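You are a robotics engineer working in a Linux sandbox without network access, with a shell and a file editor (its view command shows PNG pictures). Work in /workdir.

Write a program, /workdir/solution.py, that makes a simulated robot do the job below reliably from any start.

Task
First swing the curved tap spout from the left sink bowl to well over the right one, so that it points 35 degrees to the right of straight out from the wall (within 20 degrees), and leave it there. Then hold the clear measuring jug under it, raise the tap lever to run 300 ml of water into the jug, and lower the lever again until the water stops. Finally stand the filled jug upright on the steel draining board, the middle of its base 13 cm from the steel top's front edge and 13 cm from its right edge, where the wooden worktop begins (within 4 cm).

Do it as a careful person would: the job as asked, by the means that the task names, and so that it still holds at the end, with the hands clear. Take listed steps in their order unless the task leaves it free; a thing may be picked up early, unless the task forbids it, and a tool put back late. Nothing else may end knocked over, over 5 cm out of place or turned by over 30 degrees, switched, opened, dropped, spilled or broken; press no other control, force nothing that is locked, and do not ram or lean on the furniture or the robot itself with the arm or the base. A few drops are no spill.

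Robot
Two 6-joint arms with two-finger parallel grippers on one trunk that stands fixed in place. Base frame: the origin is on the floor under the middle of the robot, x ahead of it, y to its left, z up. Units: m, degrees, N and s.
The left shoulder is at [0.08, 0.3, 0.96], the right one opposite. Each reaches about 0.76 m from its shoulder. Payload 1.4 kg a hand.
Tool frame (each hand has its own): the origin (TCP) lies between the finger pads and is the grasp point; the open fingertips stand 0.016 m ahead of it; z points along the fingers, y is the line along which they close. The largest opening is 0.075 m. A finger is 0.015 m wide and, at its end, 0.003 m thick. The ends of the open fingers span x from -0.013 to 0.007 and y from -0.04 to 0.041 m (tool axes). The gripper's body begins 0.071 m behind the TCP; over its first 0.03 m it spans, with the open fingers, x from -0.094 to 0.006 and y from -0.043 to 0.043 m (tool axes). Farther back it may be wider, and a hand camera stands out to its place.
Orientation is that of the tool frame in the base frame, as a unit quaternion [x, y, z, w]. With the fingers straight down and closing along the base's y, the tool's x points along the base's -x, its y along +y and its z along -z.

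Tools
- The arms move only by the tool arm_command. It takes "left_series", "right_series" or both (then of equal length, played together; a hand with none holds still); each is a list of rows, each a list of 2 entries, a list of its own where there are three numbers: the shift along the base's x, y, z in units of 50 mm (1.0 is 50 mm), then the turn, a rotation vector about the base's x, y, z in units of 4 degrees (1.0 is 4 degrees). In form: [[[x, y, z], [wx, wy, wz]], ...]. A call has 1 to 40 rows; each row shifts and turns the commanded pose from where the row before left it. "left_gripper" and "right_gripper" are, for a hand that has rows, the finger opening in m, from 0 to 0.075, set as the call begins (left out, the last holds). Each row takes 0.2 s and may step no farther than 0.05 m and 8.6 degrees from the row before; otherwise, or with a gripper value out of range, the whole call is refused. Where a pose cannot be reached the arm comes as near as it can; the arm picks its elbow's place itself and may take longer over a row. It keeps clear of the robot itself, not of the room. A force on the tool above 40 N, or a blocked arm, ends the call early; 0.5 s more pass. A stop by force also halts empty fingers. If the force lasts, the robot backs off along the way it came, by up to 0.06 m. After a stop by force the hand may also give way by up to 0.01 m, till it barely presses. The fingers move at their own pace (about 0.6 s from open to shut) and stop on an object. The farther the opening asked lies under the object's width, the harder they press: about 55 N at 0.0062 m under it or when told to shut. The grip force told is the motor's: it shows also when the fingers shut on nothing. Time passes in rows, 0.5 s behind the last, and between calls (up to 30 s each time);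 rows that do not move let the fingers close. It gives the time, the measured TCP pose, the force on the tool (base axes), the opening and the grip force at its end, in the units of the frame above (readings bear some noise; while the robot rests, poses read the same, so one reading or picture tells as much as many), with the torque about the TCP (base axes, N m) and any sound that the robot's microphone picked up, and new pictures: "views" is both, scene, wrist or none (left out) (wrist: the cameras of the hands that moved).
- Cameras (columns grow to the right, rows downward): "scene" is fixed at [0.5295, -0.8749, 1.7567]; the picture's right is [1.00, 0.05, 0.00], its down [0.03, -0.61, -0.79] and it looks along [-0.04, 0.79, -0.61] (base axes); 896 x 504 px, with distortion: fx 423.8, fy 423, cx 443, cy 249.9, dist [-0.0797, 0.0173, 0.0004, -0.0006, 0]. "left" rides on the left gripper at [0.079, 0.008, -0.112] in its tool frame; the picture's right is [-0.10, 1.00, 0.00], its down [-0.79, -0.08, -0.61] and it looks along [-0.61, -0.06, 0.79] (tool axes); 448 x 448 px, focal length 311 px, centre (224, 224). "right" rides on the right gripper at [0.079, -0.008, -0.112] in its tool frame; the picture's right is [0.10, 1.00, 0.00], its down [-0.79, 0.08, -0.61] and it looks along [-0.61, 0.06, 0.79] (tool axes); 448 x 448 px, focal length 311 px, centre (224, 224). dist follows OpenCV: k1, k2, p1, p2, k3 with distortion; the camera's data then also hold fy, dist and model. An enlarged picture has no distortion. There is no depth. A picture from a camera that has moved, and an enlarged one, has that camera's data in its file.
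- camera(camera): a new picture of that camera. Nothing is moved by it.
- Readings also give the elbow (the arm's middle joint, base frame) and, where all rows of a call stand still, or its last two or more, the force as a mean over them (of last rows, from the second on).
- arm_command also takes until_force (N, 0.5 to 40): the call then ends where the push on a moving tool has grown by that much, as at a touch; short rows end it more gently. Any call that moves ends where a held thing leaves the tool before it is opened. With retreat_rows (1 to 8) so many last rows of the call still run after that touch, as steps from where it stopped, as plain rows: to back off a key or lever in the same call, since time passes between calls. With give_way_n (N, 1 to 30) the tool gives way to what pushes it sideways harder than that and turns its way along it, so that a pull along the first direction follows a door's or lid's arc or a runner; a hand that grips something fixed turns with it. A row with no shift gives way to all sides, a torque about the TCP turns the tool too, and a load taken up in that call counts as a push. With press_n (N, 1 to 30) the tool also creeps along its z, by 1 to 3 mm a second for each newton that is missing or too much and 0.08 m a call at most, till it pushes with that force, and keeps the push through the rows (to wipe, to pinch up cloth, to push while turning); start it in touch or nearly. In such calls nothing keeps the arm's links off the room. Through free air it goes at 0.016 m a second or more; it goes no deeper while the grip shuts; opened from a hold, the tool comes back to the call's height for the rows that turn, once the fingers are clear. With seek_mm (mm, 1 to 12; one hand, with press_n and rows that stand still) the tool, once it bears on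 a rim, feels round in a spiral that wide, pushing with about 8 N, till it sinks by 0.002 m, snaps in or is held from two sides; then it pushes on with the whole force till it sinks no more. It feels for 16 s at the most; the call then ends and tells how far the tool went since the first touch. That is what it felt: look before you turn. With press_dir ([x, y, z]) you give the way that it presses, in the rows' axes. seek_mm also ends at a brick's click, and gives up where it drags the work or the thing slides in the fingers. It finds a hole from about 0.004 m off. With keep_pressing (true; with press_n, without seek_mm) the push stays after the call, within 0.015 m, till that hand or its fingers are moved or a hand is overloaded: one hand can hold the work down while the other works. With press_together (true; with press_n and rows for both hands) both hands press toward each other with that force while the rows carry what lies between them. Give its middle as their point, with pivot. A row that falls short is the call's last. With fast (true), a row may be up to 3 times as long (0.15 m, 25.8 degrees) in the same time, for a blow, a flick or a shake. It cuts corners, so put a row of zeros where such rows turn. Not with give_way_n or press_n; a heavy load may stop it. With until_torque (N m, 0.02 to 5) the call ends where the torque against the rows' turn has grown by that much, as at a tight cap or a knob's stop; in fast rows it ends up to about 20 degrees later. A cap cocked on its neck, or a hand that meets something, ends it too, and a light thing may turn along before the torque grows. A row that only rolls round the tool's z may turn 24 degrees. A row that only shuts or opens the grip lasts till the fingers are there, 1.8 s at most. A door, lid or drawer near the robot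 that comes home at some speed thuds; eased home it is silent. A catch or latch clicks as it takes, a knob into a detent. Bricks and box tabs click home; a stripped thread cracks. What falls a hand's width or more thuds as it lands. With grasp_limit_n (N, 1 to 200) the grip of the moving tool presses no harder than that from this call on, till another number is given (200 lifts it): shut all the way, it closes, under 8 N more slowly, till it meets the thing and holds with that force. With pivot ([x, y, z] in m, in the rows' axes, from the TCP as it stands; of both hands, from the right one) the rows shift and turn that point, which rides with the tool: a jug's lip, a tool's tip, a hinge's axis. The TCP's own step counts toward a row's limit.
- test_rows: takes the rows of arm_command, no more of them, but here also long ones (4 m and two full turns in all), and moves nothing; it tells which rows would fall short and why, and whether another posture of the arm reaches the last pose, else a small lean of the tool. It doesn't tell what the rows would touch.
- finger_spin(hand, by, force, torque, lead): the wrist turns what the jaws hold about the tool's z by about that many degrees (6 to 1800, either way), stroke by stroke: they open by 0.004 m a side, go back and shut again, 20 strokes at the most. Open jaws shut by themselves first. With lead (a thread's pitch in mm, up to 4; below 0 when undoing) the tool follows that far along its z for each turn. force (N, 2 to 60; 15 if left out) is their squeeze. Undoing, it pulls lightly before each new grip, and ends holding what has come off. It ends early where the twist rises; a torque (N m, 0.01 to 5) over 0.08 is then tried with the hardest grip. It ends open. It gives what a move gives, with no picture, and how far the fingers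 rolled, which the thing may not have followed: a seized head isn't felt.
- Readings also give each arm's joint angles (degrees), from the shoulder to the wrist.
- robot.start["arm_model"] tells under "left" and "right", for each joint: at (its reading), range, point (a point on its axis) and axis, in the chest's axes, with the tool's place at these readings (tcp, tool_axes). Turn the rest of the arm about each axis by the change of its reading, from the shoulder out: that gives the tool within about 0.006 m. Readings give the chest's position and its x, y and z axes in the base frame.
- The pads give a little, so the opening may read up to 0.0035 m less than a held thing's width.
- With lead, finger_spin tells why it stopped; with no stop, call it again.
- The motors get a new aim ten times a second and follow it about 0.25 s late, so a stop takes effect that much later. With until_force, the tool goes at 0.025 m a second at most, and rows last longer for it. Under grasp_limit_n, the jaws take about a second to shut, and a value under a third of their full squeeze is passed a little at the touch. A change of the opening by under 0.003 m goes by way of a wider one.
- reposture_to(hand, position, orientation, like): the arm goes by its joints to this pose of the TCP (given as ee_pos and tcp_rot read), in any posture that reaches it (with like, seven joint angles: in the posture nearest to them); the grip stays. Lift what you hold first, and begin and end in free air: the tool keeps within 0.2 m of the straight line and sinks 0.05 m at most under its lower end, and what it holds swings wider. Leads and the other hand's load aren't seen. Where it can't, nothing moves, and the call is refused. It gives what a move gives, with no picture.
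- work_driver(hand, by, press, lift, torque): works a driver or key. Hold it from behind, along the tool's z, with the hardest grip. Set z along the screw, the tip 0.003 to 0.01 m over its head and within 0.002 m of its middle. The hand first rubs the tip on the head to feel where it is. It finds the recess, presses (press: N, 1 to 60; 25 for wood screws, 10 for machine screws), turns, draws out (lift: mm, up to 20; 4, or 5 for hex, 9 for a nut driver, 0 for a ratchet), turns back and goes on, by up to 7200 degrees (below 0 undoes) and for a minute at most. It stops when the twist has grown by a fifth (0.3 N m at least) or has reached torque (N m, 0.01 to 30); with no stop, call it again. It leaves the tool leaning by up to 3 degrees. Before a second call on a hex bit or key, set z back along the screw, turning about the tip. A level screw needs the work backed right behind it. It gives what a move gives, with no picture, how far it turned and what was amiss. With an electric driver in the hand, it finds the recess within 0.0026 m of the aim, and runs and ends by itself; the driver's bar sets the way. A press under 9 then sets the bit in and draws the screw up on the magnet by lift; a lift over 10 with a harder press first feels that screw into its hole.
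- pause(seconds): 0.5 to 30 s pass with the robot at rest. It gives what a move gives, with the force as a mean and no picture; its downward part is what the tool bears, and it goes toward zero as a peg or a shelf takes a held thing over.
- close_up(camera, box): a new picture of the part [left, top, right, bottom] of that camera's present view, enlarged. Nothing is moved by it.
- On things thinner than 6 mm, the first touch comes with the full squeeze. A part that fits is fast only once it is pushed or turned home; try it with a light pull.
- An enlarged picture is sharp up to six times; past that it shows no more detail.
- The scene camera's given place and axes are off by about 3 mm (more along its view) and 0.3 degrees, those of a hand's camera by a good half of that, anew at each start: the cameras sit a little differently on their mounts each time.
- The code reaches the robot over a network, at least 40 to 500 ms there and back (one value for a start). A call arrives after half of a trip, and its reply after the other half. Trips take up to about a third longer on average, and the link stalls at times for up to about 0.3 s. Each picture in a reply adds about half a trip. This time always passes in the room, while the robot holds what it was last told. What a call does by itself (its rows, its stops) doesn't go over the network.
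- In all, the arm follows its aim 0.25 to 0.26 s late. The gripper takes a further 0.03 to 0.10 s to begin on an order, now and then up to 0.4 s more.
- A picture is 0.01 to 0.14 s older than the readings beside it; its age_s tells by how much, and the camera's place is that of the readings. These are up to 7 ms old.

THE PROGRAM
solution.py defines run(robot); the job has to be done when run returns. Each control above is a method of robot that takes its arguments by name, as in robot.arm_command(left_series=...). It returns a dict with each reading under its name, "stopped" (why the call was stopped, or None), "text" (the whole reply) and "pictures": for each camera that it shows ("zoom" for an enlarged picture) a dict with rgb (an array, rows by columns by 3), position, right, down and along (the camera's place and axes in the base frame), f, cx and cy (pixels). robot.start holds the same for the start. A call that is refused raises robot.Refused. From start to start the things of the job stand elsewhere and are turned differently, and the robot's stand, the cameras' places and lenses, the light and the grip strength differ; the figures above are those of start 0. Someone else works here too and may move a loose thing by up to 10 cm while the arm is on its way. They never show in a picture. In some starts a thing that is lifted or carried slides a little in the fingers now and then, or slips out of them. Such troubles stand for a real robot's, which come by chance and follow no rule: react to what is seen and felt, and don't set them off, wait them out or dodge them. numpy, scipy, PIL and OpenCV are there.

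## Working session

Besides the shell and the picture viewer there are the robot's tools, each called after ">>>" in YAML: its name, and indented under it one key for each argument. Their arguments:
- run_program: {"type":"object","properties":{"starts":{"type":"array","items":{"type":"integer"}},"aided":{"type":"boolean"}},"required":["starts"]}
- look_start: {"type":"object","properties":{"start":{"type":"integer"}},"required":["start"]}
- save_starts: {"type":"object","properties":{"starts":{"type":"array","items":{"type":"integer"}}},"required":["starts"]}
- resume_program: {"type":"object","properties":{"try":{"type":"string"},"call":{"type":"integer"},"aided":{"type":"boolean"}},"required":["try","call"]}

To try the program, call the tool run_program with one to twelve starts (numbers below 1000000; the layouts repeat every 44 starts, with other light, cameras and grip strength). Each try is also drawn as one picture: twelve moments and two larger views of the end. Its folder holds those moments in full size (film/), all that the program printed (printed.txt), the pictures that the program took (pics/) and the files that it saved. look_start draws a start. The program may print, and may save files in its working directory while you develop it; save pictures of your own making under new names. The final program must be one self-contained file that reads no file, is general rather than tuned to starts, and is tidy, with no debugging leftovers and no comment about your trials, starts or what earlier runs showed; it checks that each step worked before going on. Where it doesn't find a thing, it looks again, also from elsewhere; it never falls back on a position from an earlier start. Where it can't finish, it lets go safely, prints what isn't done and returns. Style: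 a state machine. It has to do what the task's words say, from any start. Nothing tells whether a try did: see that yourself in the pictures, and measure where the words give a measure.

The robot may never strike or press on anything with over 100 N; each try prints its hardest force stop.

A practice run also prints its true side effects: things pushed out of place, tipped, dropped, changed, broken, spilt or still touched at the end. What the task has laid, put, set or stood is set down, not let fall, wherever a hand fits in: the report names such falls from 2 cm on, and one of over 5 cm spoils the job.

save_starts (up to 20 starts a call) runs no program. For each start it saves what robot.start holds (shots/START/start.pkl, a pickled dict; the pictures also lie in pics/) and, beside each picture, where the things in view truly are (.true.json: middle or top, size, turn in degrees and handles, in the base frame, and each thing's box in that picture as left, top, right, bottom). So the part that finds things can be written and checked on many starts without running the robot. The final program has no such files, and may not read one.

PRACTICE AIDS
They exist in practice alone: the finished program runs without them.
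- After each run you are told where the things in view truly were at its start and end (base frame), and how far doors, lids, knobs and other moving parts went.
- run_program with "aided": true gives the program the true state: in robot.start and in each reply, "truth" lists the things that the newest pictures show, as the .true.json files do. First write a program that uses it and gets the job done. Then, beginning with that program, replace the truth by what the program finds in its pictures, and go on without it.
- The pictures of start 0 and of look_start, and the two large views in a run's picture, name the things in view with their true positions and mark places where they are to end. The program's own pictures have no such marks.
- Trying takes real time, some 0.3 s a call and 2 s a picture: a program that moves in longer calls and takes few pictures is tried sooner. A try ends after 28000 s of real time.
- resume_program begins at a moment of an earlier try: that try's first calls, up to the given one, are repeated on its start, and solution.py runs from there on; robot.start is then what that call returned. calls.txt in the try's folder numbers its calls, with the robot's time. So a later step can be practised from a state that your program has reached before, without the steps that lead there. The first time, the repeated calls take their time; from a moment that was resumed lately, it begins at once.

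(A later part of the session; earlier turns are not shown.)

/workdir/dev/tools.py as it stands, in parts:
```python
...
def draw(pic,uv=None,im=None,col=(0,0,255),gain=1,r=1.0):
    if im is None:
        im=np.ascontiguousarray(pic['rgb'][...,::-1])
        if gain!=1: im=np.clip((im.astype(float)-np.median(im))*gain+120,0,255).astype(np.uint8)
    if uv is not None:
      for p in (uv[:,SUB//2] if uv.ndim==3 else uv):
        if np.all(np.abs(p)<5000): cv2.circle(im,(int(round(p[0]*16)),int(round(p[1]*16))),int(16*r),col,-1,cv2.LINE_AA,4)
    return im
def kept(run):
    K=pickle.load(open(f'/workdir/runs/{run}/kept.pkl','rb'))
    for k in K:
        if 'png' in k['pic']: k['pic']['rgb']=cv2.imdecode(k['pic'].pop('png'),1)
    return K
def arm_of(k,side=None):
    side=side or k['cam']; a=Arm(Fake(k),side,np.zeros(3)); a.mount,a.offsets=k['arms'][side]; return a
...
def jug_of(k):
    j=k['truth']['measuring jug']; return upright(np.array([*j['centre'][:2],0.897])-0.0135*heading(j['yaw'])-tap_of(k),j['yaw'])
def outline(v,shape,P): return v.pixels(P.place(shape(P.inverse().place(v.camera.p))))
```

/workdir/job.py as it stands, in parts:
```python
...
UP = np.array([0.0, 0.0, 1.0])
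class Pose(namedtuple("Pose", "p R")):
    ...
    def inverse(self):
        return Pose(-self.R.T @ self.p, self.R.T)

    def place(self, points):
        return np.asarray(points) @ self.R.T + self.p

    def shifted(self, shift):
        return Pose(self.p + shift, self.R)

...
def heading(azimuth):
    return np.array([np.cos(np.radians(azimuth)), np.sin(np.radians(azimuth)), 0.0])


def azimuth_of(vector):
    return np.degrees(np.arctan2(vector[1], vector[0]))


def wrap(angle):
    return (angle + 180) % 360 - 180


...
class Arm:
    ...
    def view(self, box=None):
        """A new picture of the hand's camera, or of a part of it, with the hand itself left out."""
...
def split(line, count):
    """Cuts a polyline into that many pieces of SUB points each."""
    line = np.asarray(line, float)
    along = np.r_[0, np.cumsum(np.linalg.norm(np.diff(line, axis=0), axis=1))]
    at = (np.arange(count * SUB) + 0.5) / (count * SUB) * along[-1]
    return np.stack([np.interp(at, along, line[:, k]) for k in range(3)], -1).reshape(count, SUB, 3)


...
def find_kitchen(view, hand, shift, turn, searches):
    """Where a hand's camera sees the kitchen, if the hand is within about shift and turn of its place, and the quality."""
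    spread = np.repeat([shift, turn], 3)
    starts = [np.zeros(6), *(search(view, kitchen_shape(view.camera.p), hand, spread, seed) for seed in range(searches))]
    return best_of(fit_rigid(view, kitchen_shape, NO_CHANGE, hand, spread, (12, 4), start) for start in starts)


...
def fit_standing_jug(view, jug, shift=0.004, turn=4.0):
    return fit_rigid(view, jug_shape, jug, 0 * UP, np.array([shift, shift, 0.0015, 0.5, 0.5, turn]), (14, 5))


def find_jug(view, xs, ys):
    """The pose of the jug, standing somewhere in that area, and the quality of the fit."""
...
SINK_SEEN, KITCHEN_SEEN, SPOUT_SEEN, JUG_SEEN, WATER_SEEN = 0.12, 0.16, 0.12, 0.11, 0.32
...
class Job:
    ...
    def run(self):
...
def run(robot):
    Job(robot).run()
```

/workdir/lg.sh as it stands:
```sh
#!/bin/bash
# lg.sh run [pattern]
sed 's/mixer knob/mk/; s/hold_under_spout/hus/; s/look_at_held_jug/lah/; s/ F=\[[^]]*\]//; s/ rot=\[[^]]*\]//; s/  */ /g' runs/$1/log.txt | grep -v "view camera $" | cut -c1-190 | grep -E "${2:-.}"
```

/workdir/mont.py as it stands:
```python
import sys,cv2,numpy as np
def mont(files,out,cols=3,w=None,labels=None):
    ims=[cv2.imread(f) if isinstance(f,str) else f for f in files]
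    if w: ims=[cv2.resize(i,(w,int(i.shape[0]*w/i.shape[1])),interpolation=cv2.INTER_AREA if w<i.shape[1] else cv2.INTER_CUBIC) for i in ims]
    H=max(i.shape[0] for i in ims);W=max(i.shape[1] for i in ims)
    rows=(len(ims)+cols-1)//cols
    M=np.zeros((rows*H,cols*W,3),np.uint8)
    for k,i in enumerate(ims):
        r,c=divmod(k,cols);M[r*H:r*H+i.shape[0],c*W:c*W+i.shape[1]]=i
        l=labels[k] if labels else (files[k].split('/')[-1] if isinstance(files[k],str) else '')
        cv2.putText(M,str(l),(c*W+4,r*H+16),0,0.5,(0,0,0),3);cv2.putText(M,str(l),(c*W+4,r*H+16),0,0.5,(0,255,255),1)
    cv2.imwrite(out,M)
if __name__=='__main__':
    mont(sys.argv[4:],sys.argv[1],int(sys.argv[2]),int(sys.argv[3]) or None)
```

```bash
cd /workdir; ./lg.sh 028_start15 | sed -n '/take_jug/,$p' | cut -c1-170 | head -120
```

```text
#33 t=117.3 take_jug/swing r at=[-0.417 -0.618 1.066] err=[-1 -1 4] dq=[-0.3 -0.5 0.4 -0.2] gap=0.075 
#34 take_jug/see_jug/look/view camera TRUE jug [-0.328 -0.538] yaw -139.0 tilt 0 foot 0.897 spout 34.2 lever 0.0 mk 0.0
 > look right 0.22 [-3. 1. 2.] [0.3 0. 0. ]
 > see jug 0.15 [-0.33 -0.537 0.898] -104
#35 t=124.5 inspect_jug/swing r at=[-0.465 -0.568 1.127] err=[ 2 -1 -3] dq=[ 0.2 0.6 -0.5 0.6] gap=0.075 
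#36 inspect_jug/see_jug/look/view camera TRUE jug [-0.328 -0.538] yaw -139.0 tilt 0 foot 0.897 spout 34.2 lever 0.0 mk 0.0
 > look right 0.27 [ 1. -1. -1.] [-0.2 0. -0. ]
 > see jug 0.2 [-0.328 -0.536 0.896] -139
#37 t=131.6 take_jug/swing r at=[-0.42 -0.615 1.067] err=[-2 0 5] dq=[-0.3 -0.9 0.9 -0.6] gap=0.075 
#38 take_jug/see_jug/look/view camera TRUE jug [-0.328 -0.538] yaw -139.0 tilt 0 foot 0.897 spout 34.2 lever 0.0 mk 0.0
 > look right 0.23 [-1. 0. 2.] [0.1 0.1 0.1]
 > see jug 0.16 [-0.329 -0.537 0.898] -139
#39 t=142.7 take_jug/glide r at=[-0.378 -0.581 0.982] err=[ 0 -2 4] dq=[-0.6 -0.3 0.6 -0.4] gap=0.075 
#40 t=144.3 take_jug/set_grip r at=[-0.377 -0.58 0.981] err=[ 0 -1 3] dq=[-0.4 -0.1 0.1 -0.1] gap=0.0184 
#41 take_jug/see_held_jug/look/view camera TRUE jug [-0.324 -0.537] yaw -139.0 tilt 0 foot 0.897 spout 34.2 lever 0.0 mk 0.0
 > look right 0.2 [-0. -0. -0.] [ 0.1 0.1 -0.1]
 > seat 0.15 [-2.9 -0. -3.5 0.1 0.7 -0.4]
#42 t=148.7 take_jug/carry/glide r at=[-0.376 -0.581 1.012] err=[ -6 -2 -16] dq=[ 0.7 1.4 0.7 -0.6] gap=0.0184 
#43 hus/see_held_jug/look/view camera TRUE jug [-0.322 -0.538] yaw -139.0 tilt 1 foot 0.925 spout 34.2 lever 0.0 mk 0.0
 > look right 0.2 [ 1. -0. -1.] [ 0. 0.1 -0.2]
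 > seat 0.15 [-2.9 -0.2 -3.2 0.3 0.7 -0.4]
#44 t=157.6 hus/carry/glide r at=[-0.275 -0.22 1.023] err=[ -7 -7 -16] dq=[-0.3 1.6 1.8 0.4] gap=0.0184 
#45 hus/see_held_jug/look/view camera TRUE jug [-0.224 -0.176] yaw -137.0 tilt 2 foot 0.925 spout 34.2 lever 0.0 mk 0.0
 > look right 0.18 [-1. -1. -5.] [-1. 0.4 0.2]
 > seat 0.2 [-3.7 0.6 -4.7 0.1 -0.5 0.5]
#46 t=165.7 hus/carry/glide r at=[-0.19 -0.149 0.982] err=[ -5 -5 -18] dq=[0.1 0.7 2.8 0.2] gap=0.0184 
#47 t=166.8 hus/carry/settle r at=[-0.189 -0.147 0.973] err=[ -3 -4 -15] dq=[ 0.6 -0.3 2.6 0.3] gap=0.0184 
#48 hus/see_held_jug/look/view camera TRUE jug [-0.138 -0.103] yaw -139.0 tilt 4 foot 0.882 spout 34.2 lever 0.0 mk 0.0
 > look right 0.21 [-1. -1. -3.] [-0.4 -0. 0. ]
 > seat 0.23 [-3.9 0.7 -3.6 0. -1.1 0.2]
 > under [ 1. -1. 1.] 0.0294034957610422
#49 t=170.1 grip_lever/swing l at=[-0.237 0.026 1.094] err=[-4 -5 -2] dq=[-0.8 0.8 0.4 0.6] gap=0.0498 
#50 t=172.9 grip_lever/glide l at=[-0.158 0.039 1.054] err=[-4 -1 -1] dq=[-0.8 0.8 0.5 0.1] gap=0.0498 
#51 grip_lever/look/view camera TRUE jug [-0.138 -0.103] yaw -139.0 tilt 4 foot 0.882 spout 34.2 lever 0.0 mk 0.0
 > look left 0.35 [ 1. 0. -2.] [-0.1 -0.1 0. ]
#52 t=176.0 grip_lever/glide l at=[-0.068 0.05 1.03 ] err=[-3 0 4] dq=[-1. 1.5 -1.3 0. ] gap=0.0498 
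#53 grip_lever/look/view camera TRUE jug [-0.138 -0.103] yaw -139.0 tilt 4 foot 0.881 spout 34.2 lever 0.0 mk 0.0
 > look left 0.3 [-0. -0. -1.] [0.1 0.2 0.2]
#54 t=181.7 grip_lever/glide l at=[0.002 0.059 1.023] err=[-3 0 7] dq=[-1.5 2. -1.1 0.3] gap=0.0498 
#55 grip_lever/look/view camera TRUE jug [-0.138 -0.103] yaw -139.0 tilt 4 foot 0.881 spout 34.2 lever 0.0 mk 0.0
 > look left 0.26 [0. 1. 1.] [-0.1 0.3 -0.1]
#56 t=183.6 grip_lever/settle l at=[0.006 0.06 1.015] err=[-1 1 6] dq=[-0.9 1.2 -1.2 0. ] gap=0.0498 
#57 t=185.3 grip_lever/set_grip l at=[0.007 0.059 1.016] err=[-1 0 7] dq=[-0.9 0.8 -0.6 0. ] gap=0.0086 
#58 t=187.0 fill/turn_lever l at=[0.007 0.078 1.013] err=[-1 0 8] dq=[-0.8 0.1 0.3 0.7] gap=0.0086 
#59 t=188.9 fill/turn_lever l at=[0.007 0.057 1.016] err=[-1 0 7] dq=[-0.7 0.7 -1. -0.4] gap=0.0087 
 > dosed 86 1.0
#60 fill/see_water pause 
#61 fill/see_water/view camera TRUE jug [-0.139 -0.104] yaw -139.0 tilt 3 foot 0.878 spout 34.2 lever -0.0 mk -0.3
 > seat 0.23 [-4.6 0.7 -3.6 0.2 -1. 0.2]
#62 fill/see_water/view close_up TRUE jug [-0.139 -0.104] yaw -139.0 tilt 3 foot 0.878 spout 34.2 lever -0.0 mk -0.3
 > seat 0.22 [-4.3 0.6 -3.2 0.1 -1.1 0.1]
 > water 94.0 0.59 expected 86
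#63 t=199.1 fill/turn_lever l at=[0.007 0.057 1.016] err=[-1 0 7] dq=[-0.9 1.1 -1.3 -0.1] gap=0.0087 
 > dosed 208 1.07
#64 fill/see_water pause 
#65 fill/see_water/view camera TRUE jug [-0.142 -0.107] yaw -139.0 tilt 1 foot 0.867 spout 34.2 lever -0.0 mk -0.1
 > seat 0.26 [-3.9 0.8 -3.8 0.2 -1.1 0.1]
#66 fill/see_water/view close_up TRUE jug [-0.142 -0.107] yaw -139.0 tilt 1 foot 0.867 spout 34.2 lever -0.0 mk -0.1
 > seat 0.25 [-4. 0.8 -3.3 0.1 -1.1 -0. ]
 > water 234.0 0.56 expected 224
#67 t=207.0 fill/turn_lever l at=[0.007 0.057 1.016] err=[0 0 7] dq=[-0.6 0.3 -0.7 -0.1] gap=0.0087 
 > dosed 261 1.11
#68 fill/see_water pause 
#69 fill/see_water/view camera TRUE jug [-0.145 -0.109] yaw -139.0 tilt 1 foot 0.856 spout 34.2 lever -0.0 mk -0.5
 > seat 0.25 [-4. 0.5 -4. 0.1 -0.9 0.2]
#70 fill/see_water/view close_up TRUE jug [-0.145 -0.109] yaw -139.0 tilt 1 foot 0.856 spout 34.2 lever -0.0 mk -0.5
 > seat 0.24 [-4.5 0.4 -2.9 0.2 -1.2 0.1]
 > water 296.0 0.63 expected 293
#71 t=212.5 leave_lever/turn_lever l at=[0.007 0.057 1.017] err=[0 1 8] dq=[-0.7 0.6 -1. 0. ] gap=0.0087 
#72 t=214.0 leave_lever/set_grip l at=[0.007 0.058 1.013] err=[-1 1 4] dq=[-0.7 1.1 -1.2 0.2] gap=0.0499 
#73 t=219.4 leave_lever/glide l at=[-0.064 0.05 1.015] err=[ 0 0 -11] dq=[0.7 0.3 0. 0.1] gap=0.0499 
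#74 t=223.3 leave_lever/glide l at=[-0.231 0.032 1.095] err=[2 2 0] dq=[ 0.6 0. -1.3 -0.3] gap=0.0499 
#75 leave_lever/see_water pause 
#76 leave_lever/see_water/view camera TRUE jug [-0.146 -0.11 ] yaw -139.0 tilt 1 foot 0.848 spout 34.2 lever -0.0 mk -0.5
 > seat 0.24 [-5.6 0.4 -4.3 -0.3 -0.9 -0.2]
#77 leave_lever/see_water/view close_up TRUE jug [-0.146 -0.11 ] yaw -139.0 tilt 2 foot 0.848 spout 34.2 lever -0.0 mk -0.5
 > seat 0.23 [-4.9 0. -3.1 0.1 -1.4 -0. ]
 > water 290.0 0.56 expected 296
#78 hus/see_held_jug/look/view camera TRUE jug [-0.146 -0.11 ] yaw -139.0 tilt 2 foot 0.848 spout 34.2 lever -0.0 mk -0.5
 > look right 0.16 [-2. -1. -2.] [-0.3 0. 0. ]
 > seat 0.23 [-5.3 0.4 -4.2 -0.2 -1.3 -0.1]
#79 t=232.8 hus/carry/glide r at=[-0.222 -0.176 0.976] err=[-10 -8 -67] dq=[ 5. -2.2 7.6 -0.1] gap=0.0186 
#80 t=234.4 hus/carry/settle r at=[-0.23 -0.183 0.966] err=[-15 -12 -81] dq=[ 2.2 5.5 3.9 -0. ] gap=0.0186 
#81 t=236.0 hus/carry/settle r at=[-0.224 -0.179 0.999] err=[-10 -9 -62] dq=[ 3.4 -0.1 6.8 -0. ] gap=0.0186 
#82 t=237.3 hus/carry/settle r at=[-0.229 -0.182 0.983] err=[-15 -12 -58] dq=[ 1.7 2.2 6.5 -0. ] gap=0.0186 
#83 hus/see_held_jug/look/view camera TRUE jug [-0.179 -0.138] yaw -139.0 tilt 9 foot 0.876 spout 34.2 lever -0.0 mk -0.5
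 > look right 0.16 [ 1. -0. -1.] [-0.2 -0.1 0. ]
 > seat 0.24 [-5.5 0.5 -2.6 -0. -0.7 0.1]
 > under [-15. -14. -3.] 0.06556073930531942
#84 t=240.6 hus/carry/glide r at=[-0.226 -0.18 0.987] err=[-14 -12 -54] dq=[1.1 2.8 5.8 0. ] gap=0.0186 
#85 t=241.8 hus/carry/settle r at=[-0.226 -0.179 0.974] err=[-14 -11 -58] dq=[ 1.7 2.7 5.5 -0.1] gap=0.0186 
#86 t=242.9 hus/carry/settle r at=[-0.225 -0.18 0.975] err=[-13 -11 -61] dq=[ 4.1 -1.9 8.3 -0.1] gap=0.0186 
#87 hus/see_held_jug/look/view camera TRUE jug [-0.178 -0.136] yaw -139.0 tilt 10 foot 0.868 spout 34.2 lever -0.0 mk -0.5
 > look right 0.17 [-1. -0. -1.] [-0.1 0. 0.1]
 > seat 0.24 [-6. 0.1 -1.7 0. -0.7 0.1]
 > under [-15. -12. -10.] 0.06153739906874729
#88 t=245.4 hus/carry/glide r at=[-0.227 -0.18 0.978] err=[-14 -11 -62] dq=[ 3.3 -0.3 7.8 -0.1] gap=0.0186 
#89 hus/see_held_jug/look/view camera TRUE jug [-0.179 -0.137] yaw -139.0 tilt 10 foot 0.871 spout 34.2 lever -0.0 mk -0.5
 > look right 0.16 [-1. -0. -1.] [-0.1 0. 0.1]
 > seat 0.24 [-5.7 0.5 -3.2 0.2 -0.9 0. ]
 > under [-15. -13. -8.] 0.06382463043436712
#90 t=251.1 leave_spout/swing l at=[-0.408 0.027 1.158] err=[ 2 -1 -4] dq=[ 0.2 0.6 -0.5 -0. ] gap=0.0499 
#91 t=254.2 leave_spout/swing r at=[-0.261 -0.207 1.029] err=[ -8 -8 -64] dq=[3.4 1.1 5.6 0.1] gap=0.0186 
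#92 t=255.6 leave_spout/carry/glide r at=[-0.261 -0.207 1.029] err=[ -8 -8 -64] dq=[ 3.6 0.7 5.9 -0. ] gap=0.0186 
#93 stand_jug/see_held_jug/look/view camera TRUE jug [-0.207 -0.161] yaw -139.0 tilt 9 foot 0.924 spout 34.2 lever -0.0 mk -0.5
 > look right 0.15 [0. 0. 0.] [0. 0. 0.]
 > seat 0.22 [-5.3 0.2 -3.9 -0.1 -1.2 -0.1]
#94 t=264.7 stand_jug/carry/glide r at=[-0.407 -0.536 1.036] err=[-15 0 -32] dq=[1.4 1.1 5.1 2.1] gap=0.0186 
#95 stand_jug/see_held_jug/look/view camera TRUE jug [-0.336 -0.544] yaw 171.0 tilt 8 foot 0.934 spout 34.2 lever -0.0 mk -0.5
 > look right 0.28 [4. 2. 5.] [ 0.6 -0.8 0.1]
 > seat 0.22 [-3.9 1.2 -5.3 0.5 -0.7 -0.2]
#96 t=270.4 stand_jug/carry/glide r at=[-0.421 -0.535 1.004] err=[-15 -4 -36] dq=[1.3 1.3 5.9 2.3] gap=0.0186 
#97 t=275.1 stand_jug/glide r at=[-0.424 -0.538 0.983] err=[-2 -3 0] dq=[-0.5 0.1 0.6 0.1] gap=0.0186 
#98 t=276.9 let_go/set_grip r at=[-0.422 -0.537 0.984] err=[ 0 -2 0] dq=[-0.3 0.1 0.1 0.4] gap=0.0749 
#99 t=283.1 let_go/glide r at=[-0.476 -0.532 1.061] err=[ 0 -1 -1] dq=[-0.1 0.5 -0.3 -0.4] gap=0.0749 
#100 t=285.4 inspect_jug/swing r at=[-0.494 -0.581 1.129] err=[ 1 0 -1] dq=[-0.1 0.3 -0.3 0.1] gap=0.0749 
#101 inspect_jug/see_jug/look/view camera TRUE jug [-0.353 -0.548] yaw 171.0 tilt 0 foot 0.897 spout 34.2 lever -0.0 mk -0.5
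 > look right 0.26 [ 1. 3. -1.] [ 0.6 -0.7 -0.6]
 > see jug 0.13 [-0.348 -0.549 0.896] 170
#102 t=291.8 clear_hands/swing r at=[-0.408 -0.571 1.157] err=[-2 0 0] dq=[-0.3 0.2 0.2 0.4] gap=0.0749 
```

```bash
cd /workdir && for s in 0 5 16 6 9; do echo == $s; grep -E "water|dosed|see jug|stopped|reach|under" runs/028_start$s/log.txt | grep -E "^ +>|stopped|reach" | sed 's/ *> //; s/  */ /g' | cut -c1-100 | tr '\n' '|'; echo; grep -E "leave_spout|stand_jug" runs/028_start$s/log.txt | grep " r at" | sed 's/  */ /g; s/ F=.*//' ; tail -1 runs/028_start$s/log.txt; done
```

```text
== 0
see jug 0.14 [-0.23 -0.549 0.897] -94|see jug 0.14 [-0.231 -0.548 0.897] -94|see jug 0.15 [-0.272 -0.532 0.898] -154|see jug 0.16 [-0.271 -0.531 0.898] -154|under [-1. 0. 0.] 0.006792080365922167|dosed 80 1.0|water 92.0 0.59 expected 80|dosed 194 1.11|water 208.0 0.53 expected 218|dosed 278 1.06|water 298.0 0.49 expected 297|water 297.0 0.52 expected 298|see jug 0.12 [-0.35 -0.553 0.896] 157|
#77 t=223.9 leave_spout/swing r at=[-0.268 -0.195 1.036] err=[ -6 -9 -57] dq=[3. 1.1 5.5 0.1]
#78 t=225.6 leave_spout/carry/glide r at=[-0.268 -0.194 1.035] err=[ -6 -8 -57] dq=[3.1 0.9 5.8 0.1]
#80 t=233.3 stand_jug/carry/glide r at=[-0.398 -0.522 1.041] err=[-10 4 -30] dq=[1.6 1. 4.5 2. ]
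#82 t=238.4 stand_jug/carry/glide r at=[-0.416 -0.517 1.007] err=[-12 0 -33] dq=[1.5 0.7 6.6 2.3]
#83 t=242.9 stand_jug/glide r at=[-0.42 -0.519 0.985] err=[-2 -1 -1] dq=[-0.1 -0.4 1.3 0.1]
real 403 cpu 90
== 5
see jug 0.18 [-0.34 -0.508 0.897] 137|see jug 0.18 [-0.307 -0.454 0.898] 136|see jug 0.18 [-0.305 -0.455 0.898] 136|see jug 0.17 [-0.306 -0.453 0.898] 136|under [-2. -2. 0.] 0.006962187748206281|dosed 92 1.0|water 98.0 0.54 expected 92|dosed 213 1.05|water 229.0 0.51 expected 226|dosed 274 1.06|water 299.0 0.48 expected 293|water 305.0 0.49 expected 299|see jug 0.12 [-0.355 -0.552 0.895] 134|
#67 t=206.3 leave_spout/swing r at=[-0.288 -0.165 1.038] err=[-10 -7 -49] dq=[2.3 1.4 5.3 0.2]
#68 t=208.0 leave_spout/carry/glide r at=[-0.289 -0.166 1.038] err=[-10 -7 -51] dq=[2.4 1.4 5.7 0.3]
#70 t=217.2 stand_jug/carry/glide r at=[-0.393 -0.507 1.038] err=[-14 8 -37] dq=[1.1 1.8 5.4 2.1]
#72 t=224.2 stand_jug/carry/glide r at=[-0.402 -0.497 1.006] err=[ -9 3 -37] dq=[1.7 0.7 6.9 1.7]
#73 t=228.9 stand_jug/glide r at=[-0.406 -0.496 0.984] err=[-2 0 0] dq=[-0.3 -0.2 1.2 0.2]
real 376 cpu 87
== 16
see jug 0.15 [-0.204 -0.588 0.896] -9|see jug 0.16 [-0.207 -0.586 0.898] -8|see jug 0.16 [-0.32 -0.534 0.896] 79|see jug 0.22 [-0.323 -0.536 0.897] 81|see jug 0.18 [-0.317 -0.541 0.896] 133|see jug 0.15 [-0.32 -0.541 0.898] 133|under [-1. -0. 1.] 0.006084015765293979|dosed 92 1.0|water 99.0 0.56 expected 92|dosed 213 1.06|water 224.0 0.51 expected 228|dosed 282 1.04|water 300.0 0.5 expected 295|water 302.0 0.52 expected 300|see jug 0.13 [-0.351 -0.551 0.895] 140|
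#90 t=288.7 leave_spout/swing r at=[-0.28 -0.183 1.038] err=[ -9 -8 -53] dq=[2.5 1.6 5.5 0.4]
#91 t=290.7 leave_spout/carry/glide r at=[-0.28 -0.183 1.038] err=[-10 -8 -55] dq=[2.6 1.4 5.9 0.2]
#93 t=299.8 stand_jug/carry/glide r at=[-0.396 -0.512 1.041] err=[-11 6 -35] dq=[1.5 1.3 5. 2.5]
#95 t=306.6 stand_jug/carry/glide r at=[-0.409 -0.505 1.003] err=[-11 2 -37] dq=[1.4 0.9 6.4 2.9]
#96 t=311.4 stand_jug/glide r at=[-0.413 -0.505 0.982] err=[-2 -2 1] dq=[-0.6 0. 0.5 0.6]
real 486 cpu 108
== 6
see jug 0.2 [-0.245 -0.461 0.898] -167|see jug 0.19 [-0.246 -0.462 0.898] -167|under [-1. 1. -2.] 0.004108240689401997|dosed 98 1.0|water 112.0 0.61 expected 98|dosed 212 1.11|water 230.0 0.52 expected 239|dosed 272 1.08|water 300.0 0.53 expected 295|water 302.0 0.54 expected 300|see jug 0.13 [-0.353 -0.549 0.897] 141|
#64 t=205.3 leave_spout/swing r at=[-0.277 -0.175 1.037] err=[-14 -9 -51] dq=[2.6 1.4 5.5 0.1]
#65 t=207.4 leave_spout/carry/glide r at=[-0.278 -0.175 1.037] err=[-14 -9 -52] dq=[2.6 1.5 5.6 0.1]
#67 t=216.5 stand_jug/carry/glide r at=[-0.389 -0.514 1.041] err=[-14 7 -33] dq=[1.6 1.3 4.9 2.1]
#69 t=223.1 stand_jug/carry/glide r at=[-0.405 -0.504 1.007] err=[-17 4 -36] dq=[1.2 1.3 6.2 2.6]
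#70 t=228.0 stand_jug/glide r at=[-0.408 -0.503 0.986] err=[-2 0 -1] dq=[-0.2 0.1 0.7 0. ]
real 374 cpu 78
== 9
see jug 0.18 [-0.286 -0.587 0.897] 38|see jug 0.19 [-0.292 -0.585 0.898] 37|see jug 0.19 [-0.33 -0.525 0.897] 83|see jug 0.26 [-0.332 -0.525 0.897] 84|see jug 0.22 [-0.33 -0.537 0.896] 135|see jug 0.21 [-0.331 -0.536 0.898] 135|under [-3. -0. -1.] 0.004743467220700707|dosed 92 1.0|water 94.0 0.6 expected 92|dosed 221 1.02|water 236.0 0.53 expected 225|dosed 274 1.06|water 298.0 0.52 expected 292|water 296.0 0.55 expected 298|see jug 0.13 [-0.355 -0.548 0.896] 142|
#89 t=260.1 leave_spout/swing r at=[-0.28 -0.18 1.038] err=[ -9 -8 -50] dq=[2.6 0.7 6.2 0.2]
#90 t=261.8 leave_spout/carry/glide r at=[-0.281 -0.18 1.038] err=[-10 -8 -50] dq=[2.7 0.6 6.4 0.2]
#92 t=270.7 stand_jug/carry/glide r at=[-0.394 -0.511 1.04 ] err=[-10 7 -33] dq=[1.8 0.9 5. 2.4]
#94 t=275.9 stand_jug/carry/glide r at=[-0.408 -0.502 1.007] err=[-11 3 -35] dq=[1.7 0.5 6.6 2.5]
#95 t=280.7 stand_jug/glide r at=[-0.412 -0.5 0.983] err=[-2 1 -2] dq=[-0.1 -0.4 1.7 -0. ]
real 446 cpu 106
```

```bash
cd /workdir && cat > t40.py <<'EOF'
# build dataset of standing-jug wrist views with kitchen-corrected cameras
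import sys,re,os; sys.path.insert(0,'dev')
from tools import *
def one(run):
    out=[]
    K=kept(run)
    for i,k in enumerate(K):
        if 'see_jug' in k['tag'] and 'measuring jug' in k['truth']:
            if k['tag'].startswith('take_jug') and int(run[:3])<28: continue
            a=arm_of(k); v=a.view(); hand=a.pose
            kit,q=find_kitchen(v,hand.p,.005,.8,0)
            if q>KITCHEN_SEEN: v.camera=kit.inverse()@v.camera
            v.tone=v.tone.astype(np.float16)
            out.append(dict(run=run,n=k['n'],tag=k['tag'].split('/')[0],view=v,jug=jug_of(k),wet=k['volume'] or 0,q=q))
    return out
if __name__=='__main__':
    old=pickle.load(open('dev/standing.pkl','rb')) if os.path.exists('dev/standing.pkl') else []
    runs=[r for r in sorted(os.listdir('runs')) if r[:3] in sys.argv[1:] and os.path.exists(f'runs/{r}/kept.pkl') and r not in {d['run'] for d in old}]
    D=old+sum(Pool(2).map(one,runs),[]); pickle.dump(D,open('dev/standing.pkl','wb')); print(len(D))
EOF
python3 t40.py 022 023 028 && cat > t41.py <<'EOF'
import sys; sys.path.insert(0,'dev')
from tools import *
D=pickle.load(open('dev/standing.pkl','rb'))
def one(i):
    d=D[i]; v=d['view']; v.tone=v.tone.astype(np.float32); J=d['jug']; x,y,_=J.p; t=time.time()
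    r=.05 if d['tag']!='inspect_jug' else .12
    j,q=find_jug(v,(x-r+.013,x+r+.013),(y-r-.011,y+r-.011)); t=time.time()-t
    l,ql=fit_standing_jug(v,J)
    out=heading(azimuth_of(J.p-v.camera.p)+(90,-90,60,-60)[i%4]); far=J.p+.14*out
    n,qn=find_jug(v,(far[0]-.06,far[0]+.06),(far[1]-.06,far[1]+.06))
    off=J.shifted(.03*heading(i*77)); o,qo=fit_standing_jug(v,off)
    e=lambda j:(np.hypot(*(j.place(.07*UP)-J.p)[:2])*1000,wrap(azimuth_of(j.R[:,0])-azimuth_of(J.R[:,0])))
    return (*e(j),q,*e(l),ql,e(n)[0],qn,e(o)[0],qo,t)
R=np.array(Pool(2).map(one,range(len(D))))
np.set_printoptions(precision=2)
for tag in 'inspect_jug','turn_jug','take_jug':
  for wet in 0,1:
    m=np.array([d['tag']==tag and (d['wet']>0)==wet for d in D])
    if m.any(): r=R[m]; print(tag,'wet',wet,m.sum(),'pos',np.percentile(r[:,0],[50,90,100]),'yaw',np.percentile(abs(r[:,1]),[50,90,100]),'q',np.percentile(r[:,2],[0,10,50]),'neg',np.percentile(r[r[:,6]>20,7],[50,90,100]),'offneg',np.percentile(r[r[:,8]>12,9],[50,100]),'t',r[:,10].mean().round(1))
for i,(d,r) in enumerate(zip(D,R)):
    if r[0]>8 or abs(r[1])>5 or r[7]>.1: print(i,d['run'],d['n'],d['tag'],d['wet'],r[:10])
EOF
python3 t41.py
```

```text
87
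inspect_jug wet 0 50 pos [1.99 3.29 7.63] yaw [  0.33   2.71 156.55] q [0.11 0.15 0.18] neg [0.08 0.1  0.12] offneg [0.06 0.11] t 3.4
inspect_jug wet 1 12 pos [5.38 8.75 9.84] yaw [  0.71 143.99 159.04] q [0.11 0.12 0.13] neg [0.07 0.11 0.11] offneg [0.05 0.08] t 3.5
turn_jug wet 0 17 pos [ 4.46 14.09 23.99] yaw [  1.65 154.62 178.07] q [0.09 0.1  0.16] neg [0.08 0.13 0.16] offneg [0.06 0.14] t 2.8
take_jug wet 0 8 pos [2.27 3.76 3.8 ] yaw [ 30.97  61.78 125.44] q [0.11 0.13 0.15] neg [0.07 0.1  0.11] offneg [0.05 0.07] t 3.2
4 022_start15 20 inspect_jug 0 [ 2.72  0.59  0.17  2.25 -1.19  0.16 76.63  0.12 23.25  0.03]
5 022_start15 22 turn_jug 0 [ 2.41 -0.73  0.25  2.2  -0.07  0.25 74.41  0.12 28.18  0.07]
10 022_start16 20 inspect_jug 0 [  0.81  36.41   0.13   0.82  -0.93   0.15 160.14   0.08  23.16   0.04]
12 022_start16 33 inspect_jug 0 [  1.27  -5.52   0.15   0.71  -5.82   0.15 129.     0.09   4.56   0.1 ]
15 022_start16 94 inspect_jug 114.0 [   7.84 -154.65    0.14    7.6    -1.84    0.15  202.85    0.06   25.21    0.05]
16 022_start3 20 inspect_jug 0 [  7.63   1.28   0.19   7.05   1.53   0.19 161.32   0.11   8.61   0.18]
17 022_start3 22 turn_jug 0 [   5.66 -153.69    0.12    3.5     0.22    0.19  176.34    0.15   28.43    0.05]
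20 022_start3 86 inspect_jug 111.0 [  9.84   0.33   0.16   9.69   0.52   0.16 196.54   0.11  12.59   0.04]
22 023_start0 22 turn_jug 0 [ 21.25  77.68   0.09   4.28  -1.28   0.1  126.93   0.08  26.19   0.08]
25 023_start0 34 turn_jug 0 [  9.32 178.07   0.1    2.96  -0.77   0.19  96.37   0.11  25.98   0.1 ]
38 023_start16 20 inspect_jug 0 [   0.44 -156.55    0.11    0.19    3.23    0.13  163.7     0.1    37.16    0.06]
43 023_start2 20 inspect_jug 0 [  0.94  34.48   0.16   1.15  -0.64   0.15 134.55   0.06  38.58   0.07]
47 023_start3 22 turn_jug 0 [   4.67 -156.02    0.11    2.86   -0.24    0.2   119.9     0.06   32.6     0.07]
52 023_start5 20 inspect_jug 0 [  2.55  -0.16   0.18   2.31   0.01   0.18 178.77   0.12  13.03   0.06]
54 028_start0 22 turn_jug 0 [ 23.99  62.88   0.09   4.11  -1.58   0.14 194.2    0.06  26.94   0.03]
58 028_start15 20 inspect_jug 0 [  4.14   0.28   0.18   4.22  -0.52   0.18 185.75   0.11  18.86   0.06]
59 028_start15 22 turn_jug 0 [  5.75 114.1    0.16   5.44   0.02   0.28 125.79   0.1   36.33   0.06]
60 028_start15 32 inspect_jug 0 [  2.09   0.54   0.2    2.34   0.58   0.2  158.94   0.11  34.9    0.03]
61 028_start15 34 take_jug 0 [ 3.74 34.49  0.15  3.82  0.05  0.16 79.29  0.08 18.01  0.07]
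63 028_start15 38 take_jug 0 [  2.74  32.96   0.16   2.34   0.42   0.16 149.7    0.11  17.55   0.06]
64 028_start15 101 inspect_jug 290.0 [  5.17  -0.77   0.13   4.55  -0.82   0.14 137.39   0.11  17.26   0.05]
65 028_start16 20 inspect_jug 0 [  0.7   36.46   0.13   0.68  -0.72   0.15 137.29   0.05  22.45   0.03]
66 028_start16 22 turn_jug 0 [  4.22   0.21   0.16   3.01   0.72   0.15 121.23   0.12  27.05   0.05]
68 028_start16 35 turn_jug 0 [ 4.14  2.23  0.22  3.84  0.23  0.22 79.12  0.16 32.94  0.04]
70 028_start16 47 take_jug 0 [   0.55 -125.44    0.11    0.77   -0.78    0.15  215.58    0.1    23.      0.05]
71 028_start16 100 inspect_jug 302.0 [   8.85 -159.04    0.11    7.74   -1.28    0.13  206.88    0.06   13.02    0.05]
73 028_start5 22 take_jug 0 [  3.8   31.62   0.15   3.69   0.33   0.18 192.43   0.06  19.09   0.05]
75 028_start5 26 take_jug 0 [  1.79  30.32   0.14   1.76  -0.27   0.17 187.98   0.07  28.1    0.04]
76 028_start5 77 inspect_jug 305.0 [  3.68  48.02   0.12   3.62  -1.53   0.13 130.87   0.1   21.76   0.06]
82 028_start9 32 inspect_jug 0 [ 1.2  -1.81  0.19  1.6  -1.97  0.19 89.67  0.1   5.36  0.14]
86 028_start9 99 inspect_jug 296.0 [  3.91  -1.25   0.13   3.15  -0.92   0.13 116.77   0.1   25.86   0.06]
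```

```bash
cd /workdir && cat > t42.py <<'EOF'
import sys; sys.path.insert(0,'dev')
from tools import *
D=pickle.load(open('dev/standing.pkl','rb'))
ims=[]
for i in map(int,sys.argv[1:]):
    d=D[i]; v=d['view']; rgb=np.clip(v.tone.astype(np.float32)**2-8,0,255).astype(np.uint8)
    im=draw({'rgb':rgb},gain=2); im[v.hidden>0]//=3
    uv=outline(v,jug_shape,d['jug']); im=draw(None,uv[::2],im,r=.7); cv2.putText(im,f"{i} {d['tag']}",(5,15),0,.5,(0,255,255)); ims.append(im)
cv2.imwrite('v/a.png',np.vstack([np.hstack(ims[i:i+4]) for i in range(0,len(ims),4)]))
EOF
python3 t42.py 10 22 25 61 70 71 76 43
```

```text
(no output)
```

View /workdir/v/a.png

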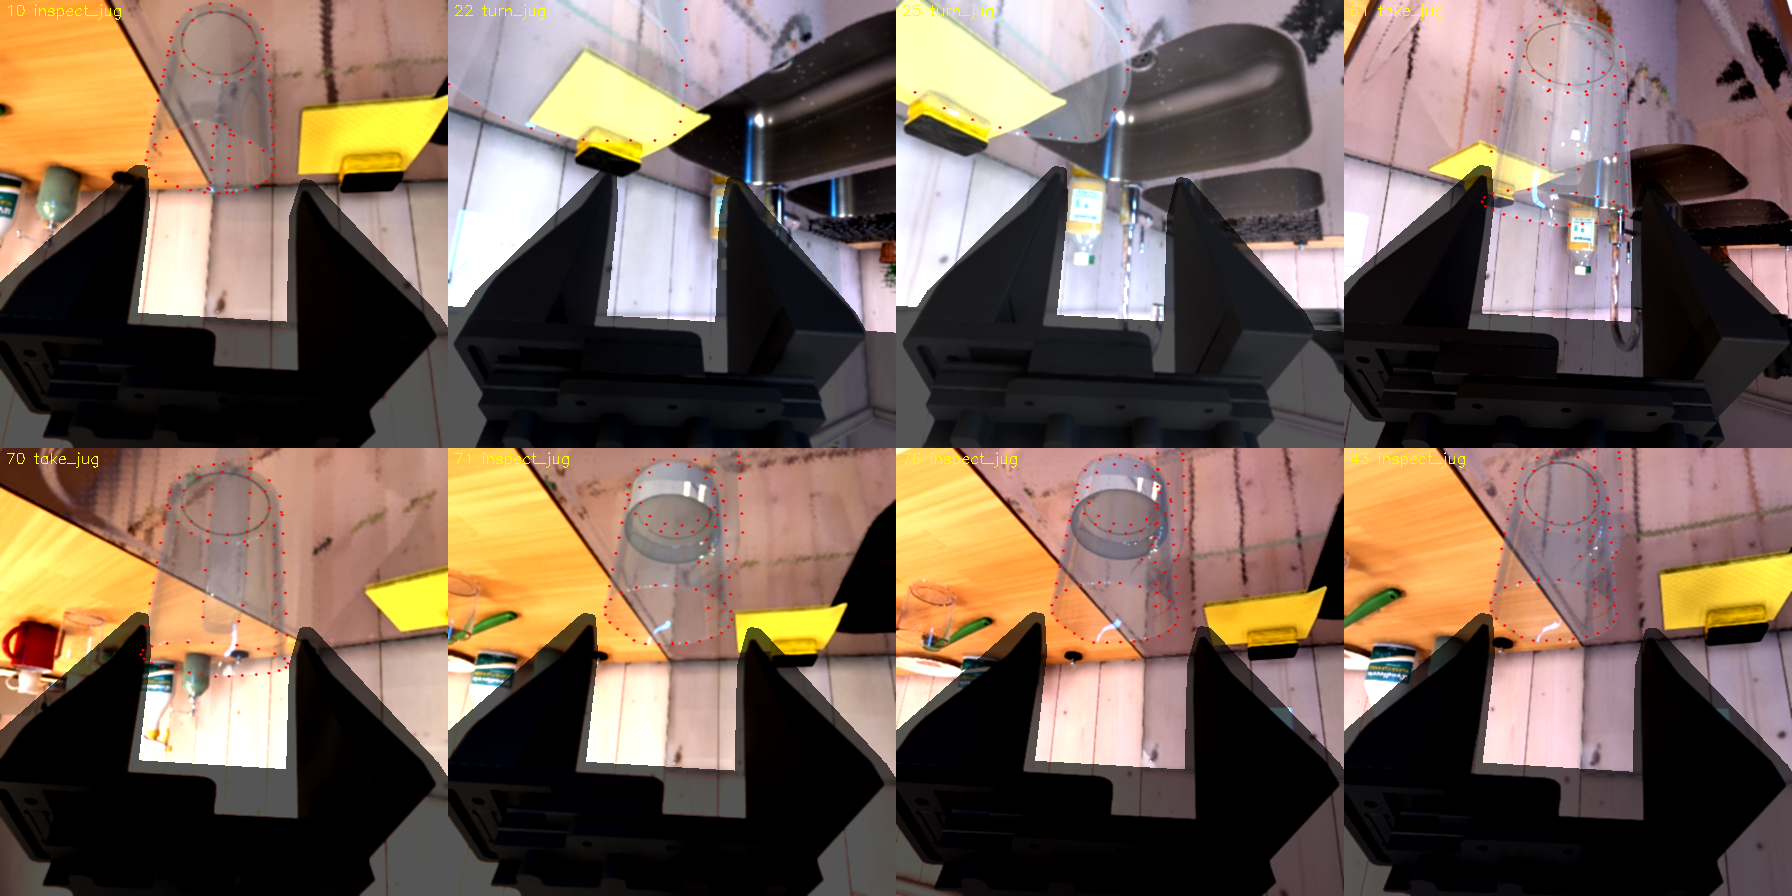

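```bash
cd /workdir && ./lg.sh 023_start0 | sed -n '/seek_jug/,/take_jug/p' | cut -c1-150 | head -50; ./lg.sh 028_start0 | sed -n '/turn_jug/,/take_jug/p' | cut -c1-150 | head -20;  ./lg.sh 028_start5 | sed -n '/inspect_jug/,/hus/p' | cut -c1-150 | head -12
```

```text
#17 t=57.0 seek_jug/swing r at=[-0.615 -0.834 1.161] err=[3 0 0] gap=0.075 
#18 seek_jug/scene_view close_up TRUE jug [-0.23 -0.552] yaw -93.0 tilt 0 foot 0.897 spout 34.5 lever 0.0 mk 0.0
 > scene jug 0.27 [-0.23 -0.551 0.898] -93
#19 t=64.5 inspect_jug/swing r at=[-0.369 -0.544 1.131] err=[1 0 1] gap=0.075 
#20 inspect_jug/see_jug/look/view camera TRUE jug [-0.23 -0.552] yaw -93.0 tilt 0 foot 0.897 spout 34.5 lever 0.0 mk 0.0
 > look right 0.27 [ 1. -0. -1.] [ 0.3 -0.4 -0.2]
 > see jug 0.15 [-0.23 -0.549 0.898] -93
 > turn -57 [-0.27 -0.53 0.897] -151 dip 50
#21 t=71.2 turn_jug/swing r at=[-0.265 -0.505 1.1 ] err=[-1 -2 2] gap=0.055 
#22 turn_jug/see_jug/look/view camera TRUE jug [-0.23 -0.552] yaw -93.0 tilt 0 foot 0.897 spout 34.5 lever 0.0 mk 0.0
 > look right 0.21 [ 0. -1. 0.] [ 0.2 0.1 -0.1]
 > see jug 0.13 [-0.231 -0.548 0.898] -94
#23 t=81.2 turn_jug/glide r at=[-0.263 -0.504 1.064] err=[ 2 -2 -5] gap=0.055 
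#24 t=83.7 turn_jug/glide r at=[-0.261 -0.504 1.032] err=[ 4 -1 3] gap=0.055 
#25 t=84.7 turn_jug/settle r at=[-0.262 -0.502 1.031] err=[7 0 5] gap=0.055 
#26 t=86.4 turn_jug/set_grip r at=[-0.265 -0.502 1.027] err=[ 4 -1 1] gap=0.0 
#27 t=88.0 turn_jug/set_grip r at=[-0.265 -0.502 1.027] err=[4 0 1] gap=0.0446 
#28 t=92.0 turn_jug/glide r at=[-0.265 -0.501 1.108] err=[0 0 2] gap=0.0446 
#29 t=94.8 inspect_jug/swing r at=[-0.37 -0.541 1.127] err=[ 1 1 -3] gap=0.0744 
#30 inspect_jug/see_jug/look/view camera TRUE jug [-0.25 -0.493] yaw -92.0 tilt 0 foot 0.897 spout 34.5 lever 0.0 mk 0.0
 > look right 0.25 [-0. 1. -0.] [-0. -0.1 0.1]
 > see jug 0.15 [-0.249 -0.491 0.898] -94
#31 t=100.0 inspect_jug/swing r at=[-0.387 -0.501 1.128] err=[ 1 0 -2] gap=0.0744 
#32 inspect_jug/see_jug/look/view camera TRUE jug [-0.25 -0.493] yaw -92.0 tilt 0 foot 0.897 spout 34.5 lever 0.0 mk 0.0
 > look right 0.24 [ 0. -0. -1.] [-0.1 0. 0. ]
 > see jug 0.15 [-0.248 -0.491 0.897] -93
 > turn -47 [-0.27 -0.45 0.897] -141 dip 50
#33 t=106.9 turn_jug/swing r at=[-0.294 -0.454 1.101] err=[0 1 2] gap=0.0545 
#34 turn_jug/see_jug/look/view camera TRUE jug [-0.25 -0.493] yaw -92.0 tilt 0 foot 0.897 spout 34.5 lever 0.0 mk 0.0
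 > look right 0.18 [-1. 2. 2.] [-0.1 0.3 0.2]
 > see jug 0.2 [-0.248 -0.49 0.898] -93
#35 t=119.0 turn_jug/glide r at=[-0.292 -0.454 1.066] err=[ 1 1 -3] gap=0.0545 
#36 t=121.5 turn_jug/glide r at=[-0.292 -0.454 1.025] err=[ 1 1 -4] gap=0.0545 
#37 t=122.6 turn_jug/settle r at=[-0.295 -0.455 1.028] err=[ 0 2 -5] gap=0.0545 
#38 t=124.2 turn_jug/set_grip r at=[-0.291 -0.456 1.032] err=[ 4 0 -1] gap=0.0043 
#39 t=126.8 turn_jug/glide r at=[-0.297 -0.454 1.049] err=[-5 0 -7] gap=0.0042 
#40 t=131.4 turn_jug r at=[-0.277 -0.396 1.049] err=[-4 -1 -7] gap=0.0042 
#41 t=133.6 turn_jug/glide r at=[-0.275 -0.393 1.035] err=[0 0 6] gap=0.0042 
#42 t=135.6 turn_jug/set_grip r at=[-0.274 -0.394 1.035] err=[ 0 -1 6] gap=0.0446 
#43 t=139.7 turn_jug/glide r at=[-0.275 -0.395 1.118] err=[ 0 -1 3] gap=0.0446 
#44 t=141.8 inspect_jug/swing r at=[-0.406 -0.469 1.13 ] err=[2 3 0] gap=0.0747 
#45 inspect_jug/see_jug/look/view camera TRUE jug [-0.272 -0.448] yaw -143.0 tilt 0 foot 0.897 spout 34.5 lever 0.0 mk 0.0
 > look right 0.21 [-0. -1. -1.] [ 0.1 -0.3 0.1]
 > see jug 0.17 [-0.271 -0.447 0.897] -143
#46 t=148.1 take_jug/swing r at=[-0.379 -0.526 1.106] err=[ 1 1 -2] gap=0.0747 
#21 t=80.3 turn_jug/swing r at=[-0.264 -0.505 1.1 ] err=[-1 -2 1] dq=[-0.7 0.9 -0.6 -0.7] gap=0.0552 
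#22 turn_jug/see_jug/look/view camera TRUE jug [-0.23 -0.552] yaw -93.0 tilt 0 foot 0.897 spout 34.8 lever 0.0 mk 0.0
 > look right 0.22 [-2. -1. 0.] [ 0.2 0.1 -0.2]
 > see jug 0.14 [-0.231 -0.548 0.897] -94
#23 t=87.1 turn_jug/glide r at=[-0.263 -0.503 1.064] err=[ 2 -2 -5] dq=[ 1.1 -0.8 0.7 -0.1] gap=0.0552 
#24 t=89.8 turn_jug/glide r at=[-0.264 -0.503 1.025] err=[ 1 -1 -4] dq=[ 0.8 -0.5 0.6 -0.1] gap=0.0552 
#25 t=91.4 turn_jug/set_grip r at=[-0.262 -0.503 1.027] err=[ 2 -2 -2] dq=[ 0.7 -0.7 0.3 -0.4] gap=0.0041 
#26 t=94.1 turn_jug/glide r at=[-0.264 -0.504 1.048] err=[-5 -2 -9] dq=[ 0.4 0.6 1.1 -0.3] gap=0.004 
#27 t=99.1 turn_jug r at=[-0.25 -0.478 1.051] err=[-3 0 -5] dq=[ 0.3 -0. 0.9 1.1] gap=0.004 
#28 t=101.6 turn_jug/glide r at=[-0.25 -0.479 1.027] err=[ 0 -2 -2] dq=[ 0.8 -1.1 1.1 -0. ] gap=0.004 
#29 t=103.0 turn_jug/set_grip r at=[-0.25 -0.478 1.027] err=[ 0 -1 -2] dq=[ 0.6 -0.5 0.7 -0.1] gap=0.045 
#30 t=108.0 turn_jug/glide r at=[-0.25 -0.479 1.11 ] err=[ 0 -1 3] dq=[ 0.1 -0.9 0.3 0. ] gap=0.045 
#31 t=110.7 inspect_jug/swing r at=[-0.409 -0.527 1.129] err=[ 1 1 -1] dq=[ 0.5 -0.4 0.4 -0.6] gap=0.0748 
#32 inspect_jug/see_jug/look/view camera TRUE jug [-0.273 -0.532] yaw -154.0 tilt 0 foot 0.897 spout 34.8 lever 0.0 mk 0.0
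 > look right 0.25 [ 1. 2. -1.] [-0.1 -0. 0.4]
 > see jug 0.15 [-0.272 -0.532 0.898] -154
#33 t=117.6 take_jug/swing r at=[-0.38 -0.583 1.066] err=[0 0 4] dq=[-0.1 -0.8 0.6 -0.7] gap=0.0748 
#19 t=74.3 inspect_jug/swing r at=[-0.471 -0.463 1.13 ] err=[1 0 0] dq=[ 0.1 0. -0.1 -0.1] gap=0.075 
#20 inspect_jug/see_jug/look/view camera TRUE jug [-0.34 -0.505] yaw 137.0 tilt 0 foot 0.897 spout 34.2 lever 0.0 mk 0.0
 > look right 0.35 [4. 0. 2.] [ 0.5 -0.7 0.1]
 > see jug 0.18 [-0.34 -0.508 0.897] 137
#21 t=82.3 take_jug/swing r at=[-0.428 -0.426 1.062] err=[-1 -1 0] dq=[-0. -0.2 0.3 0.6] gap=0.075 
#22 take_jug/see_jug/look/view camera TRUE jug [-0.304 -0.452] yaw 136.0 tilt 0 foot 0.897 spout 34.2 lever 0.0 mk 0.0
 > look right 0.31 [-1. -2. -1.] [ 0. 0.4 -0.2]
 > see jug 0.18 [-0.307 -0.454 0.898] 136
#23 t=89.7 inspect_jug/swing r at=[-0.444 -0.428 1.129] err=[ 1 1 -1] dq=[-0.3 0.8 -0.8 -0.8] gap=0.075 
#24 inspect_jug/see_jug/look/view camera TRUE jug [-0.304 -0.452] yaw 136.0 tilt 0 foot 0.897 spout 34.2 lever 0.0 mk 0.0
 > look right 0.28 [1. 0. 1.] [-0.1 -0.3 0.1]
 > see jug 0.18 [-0.305 -0.455 0.898] 136
```

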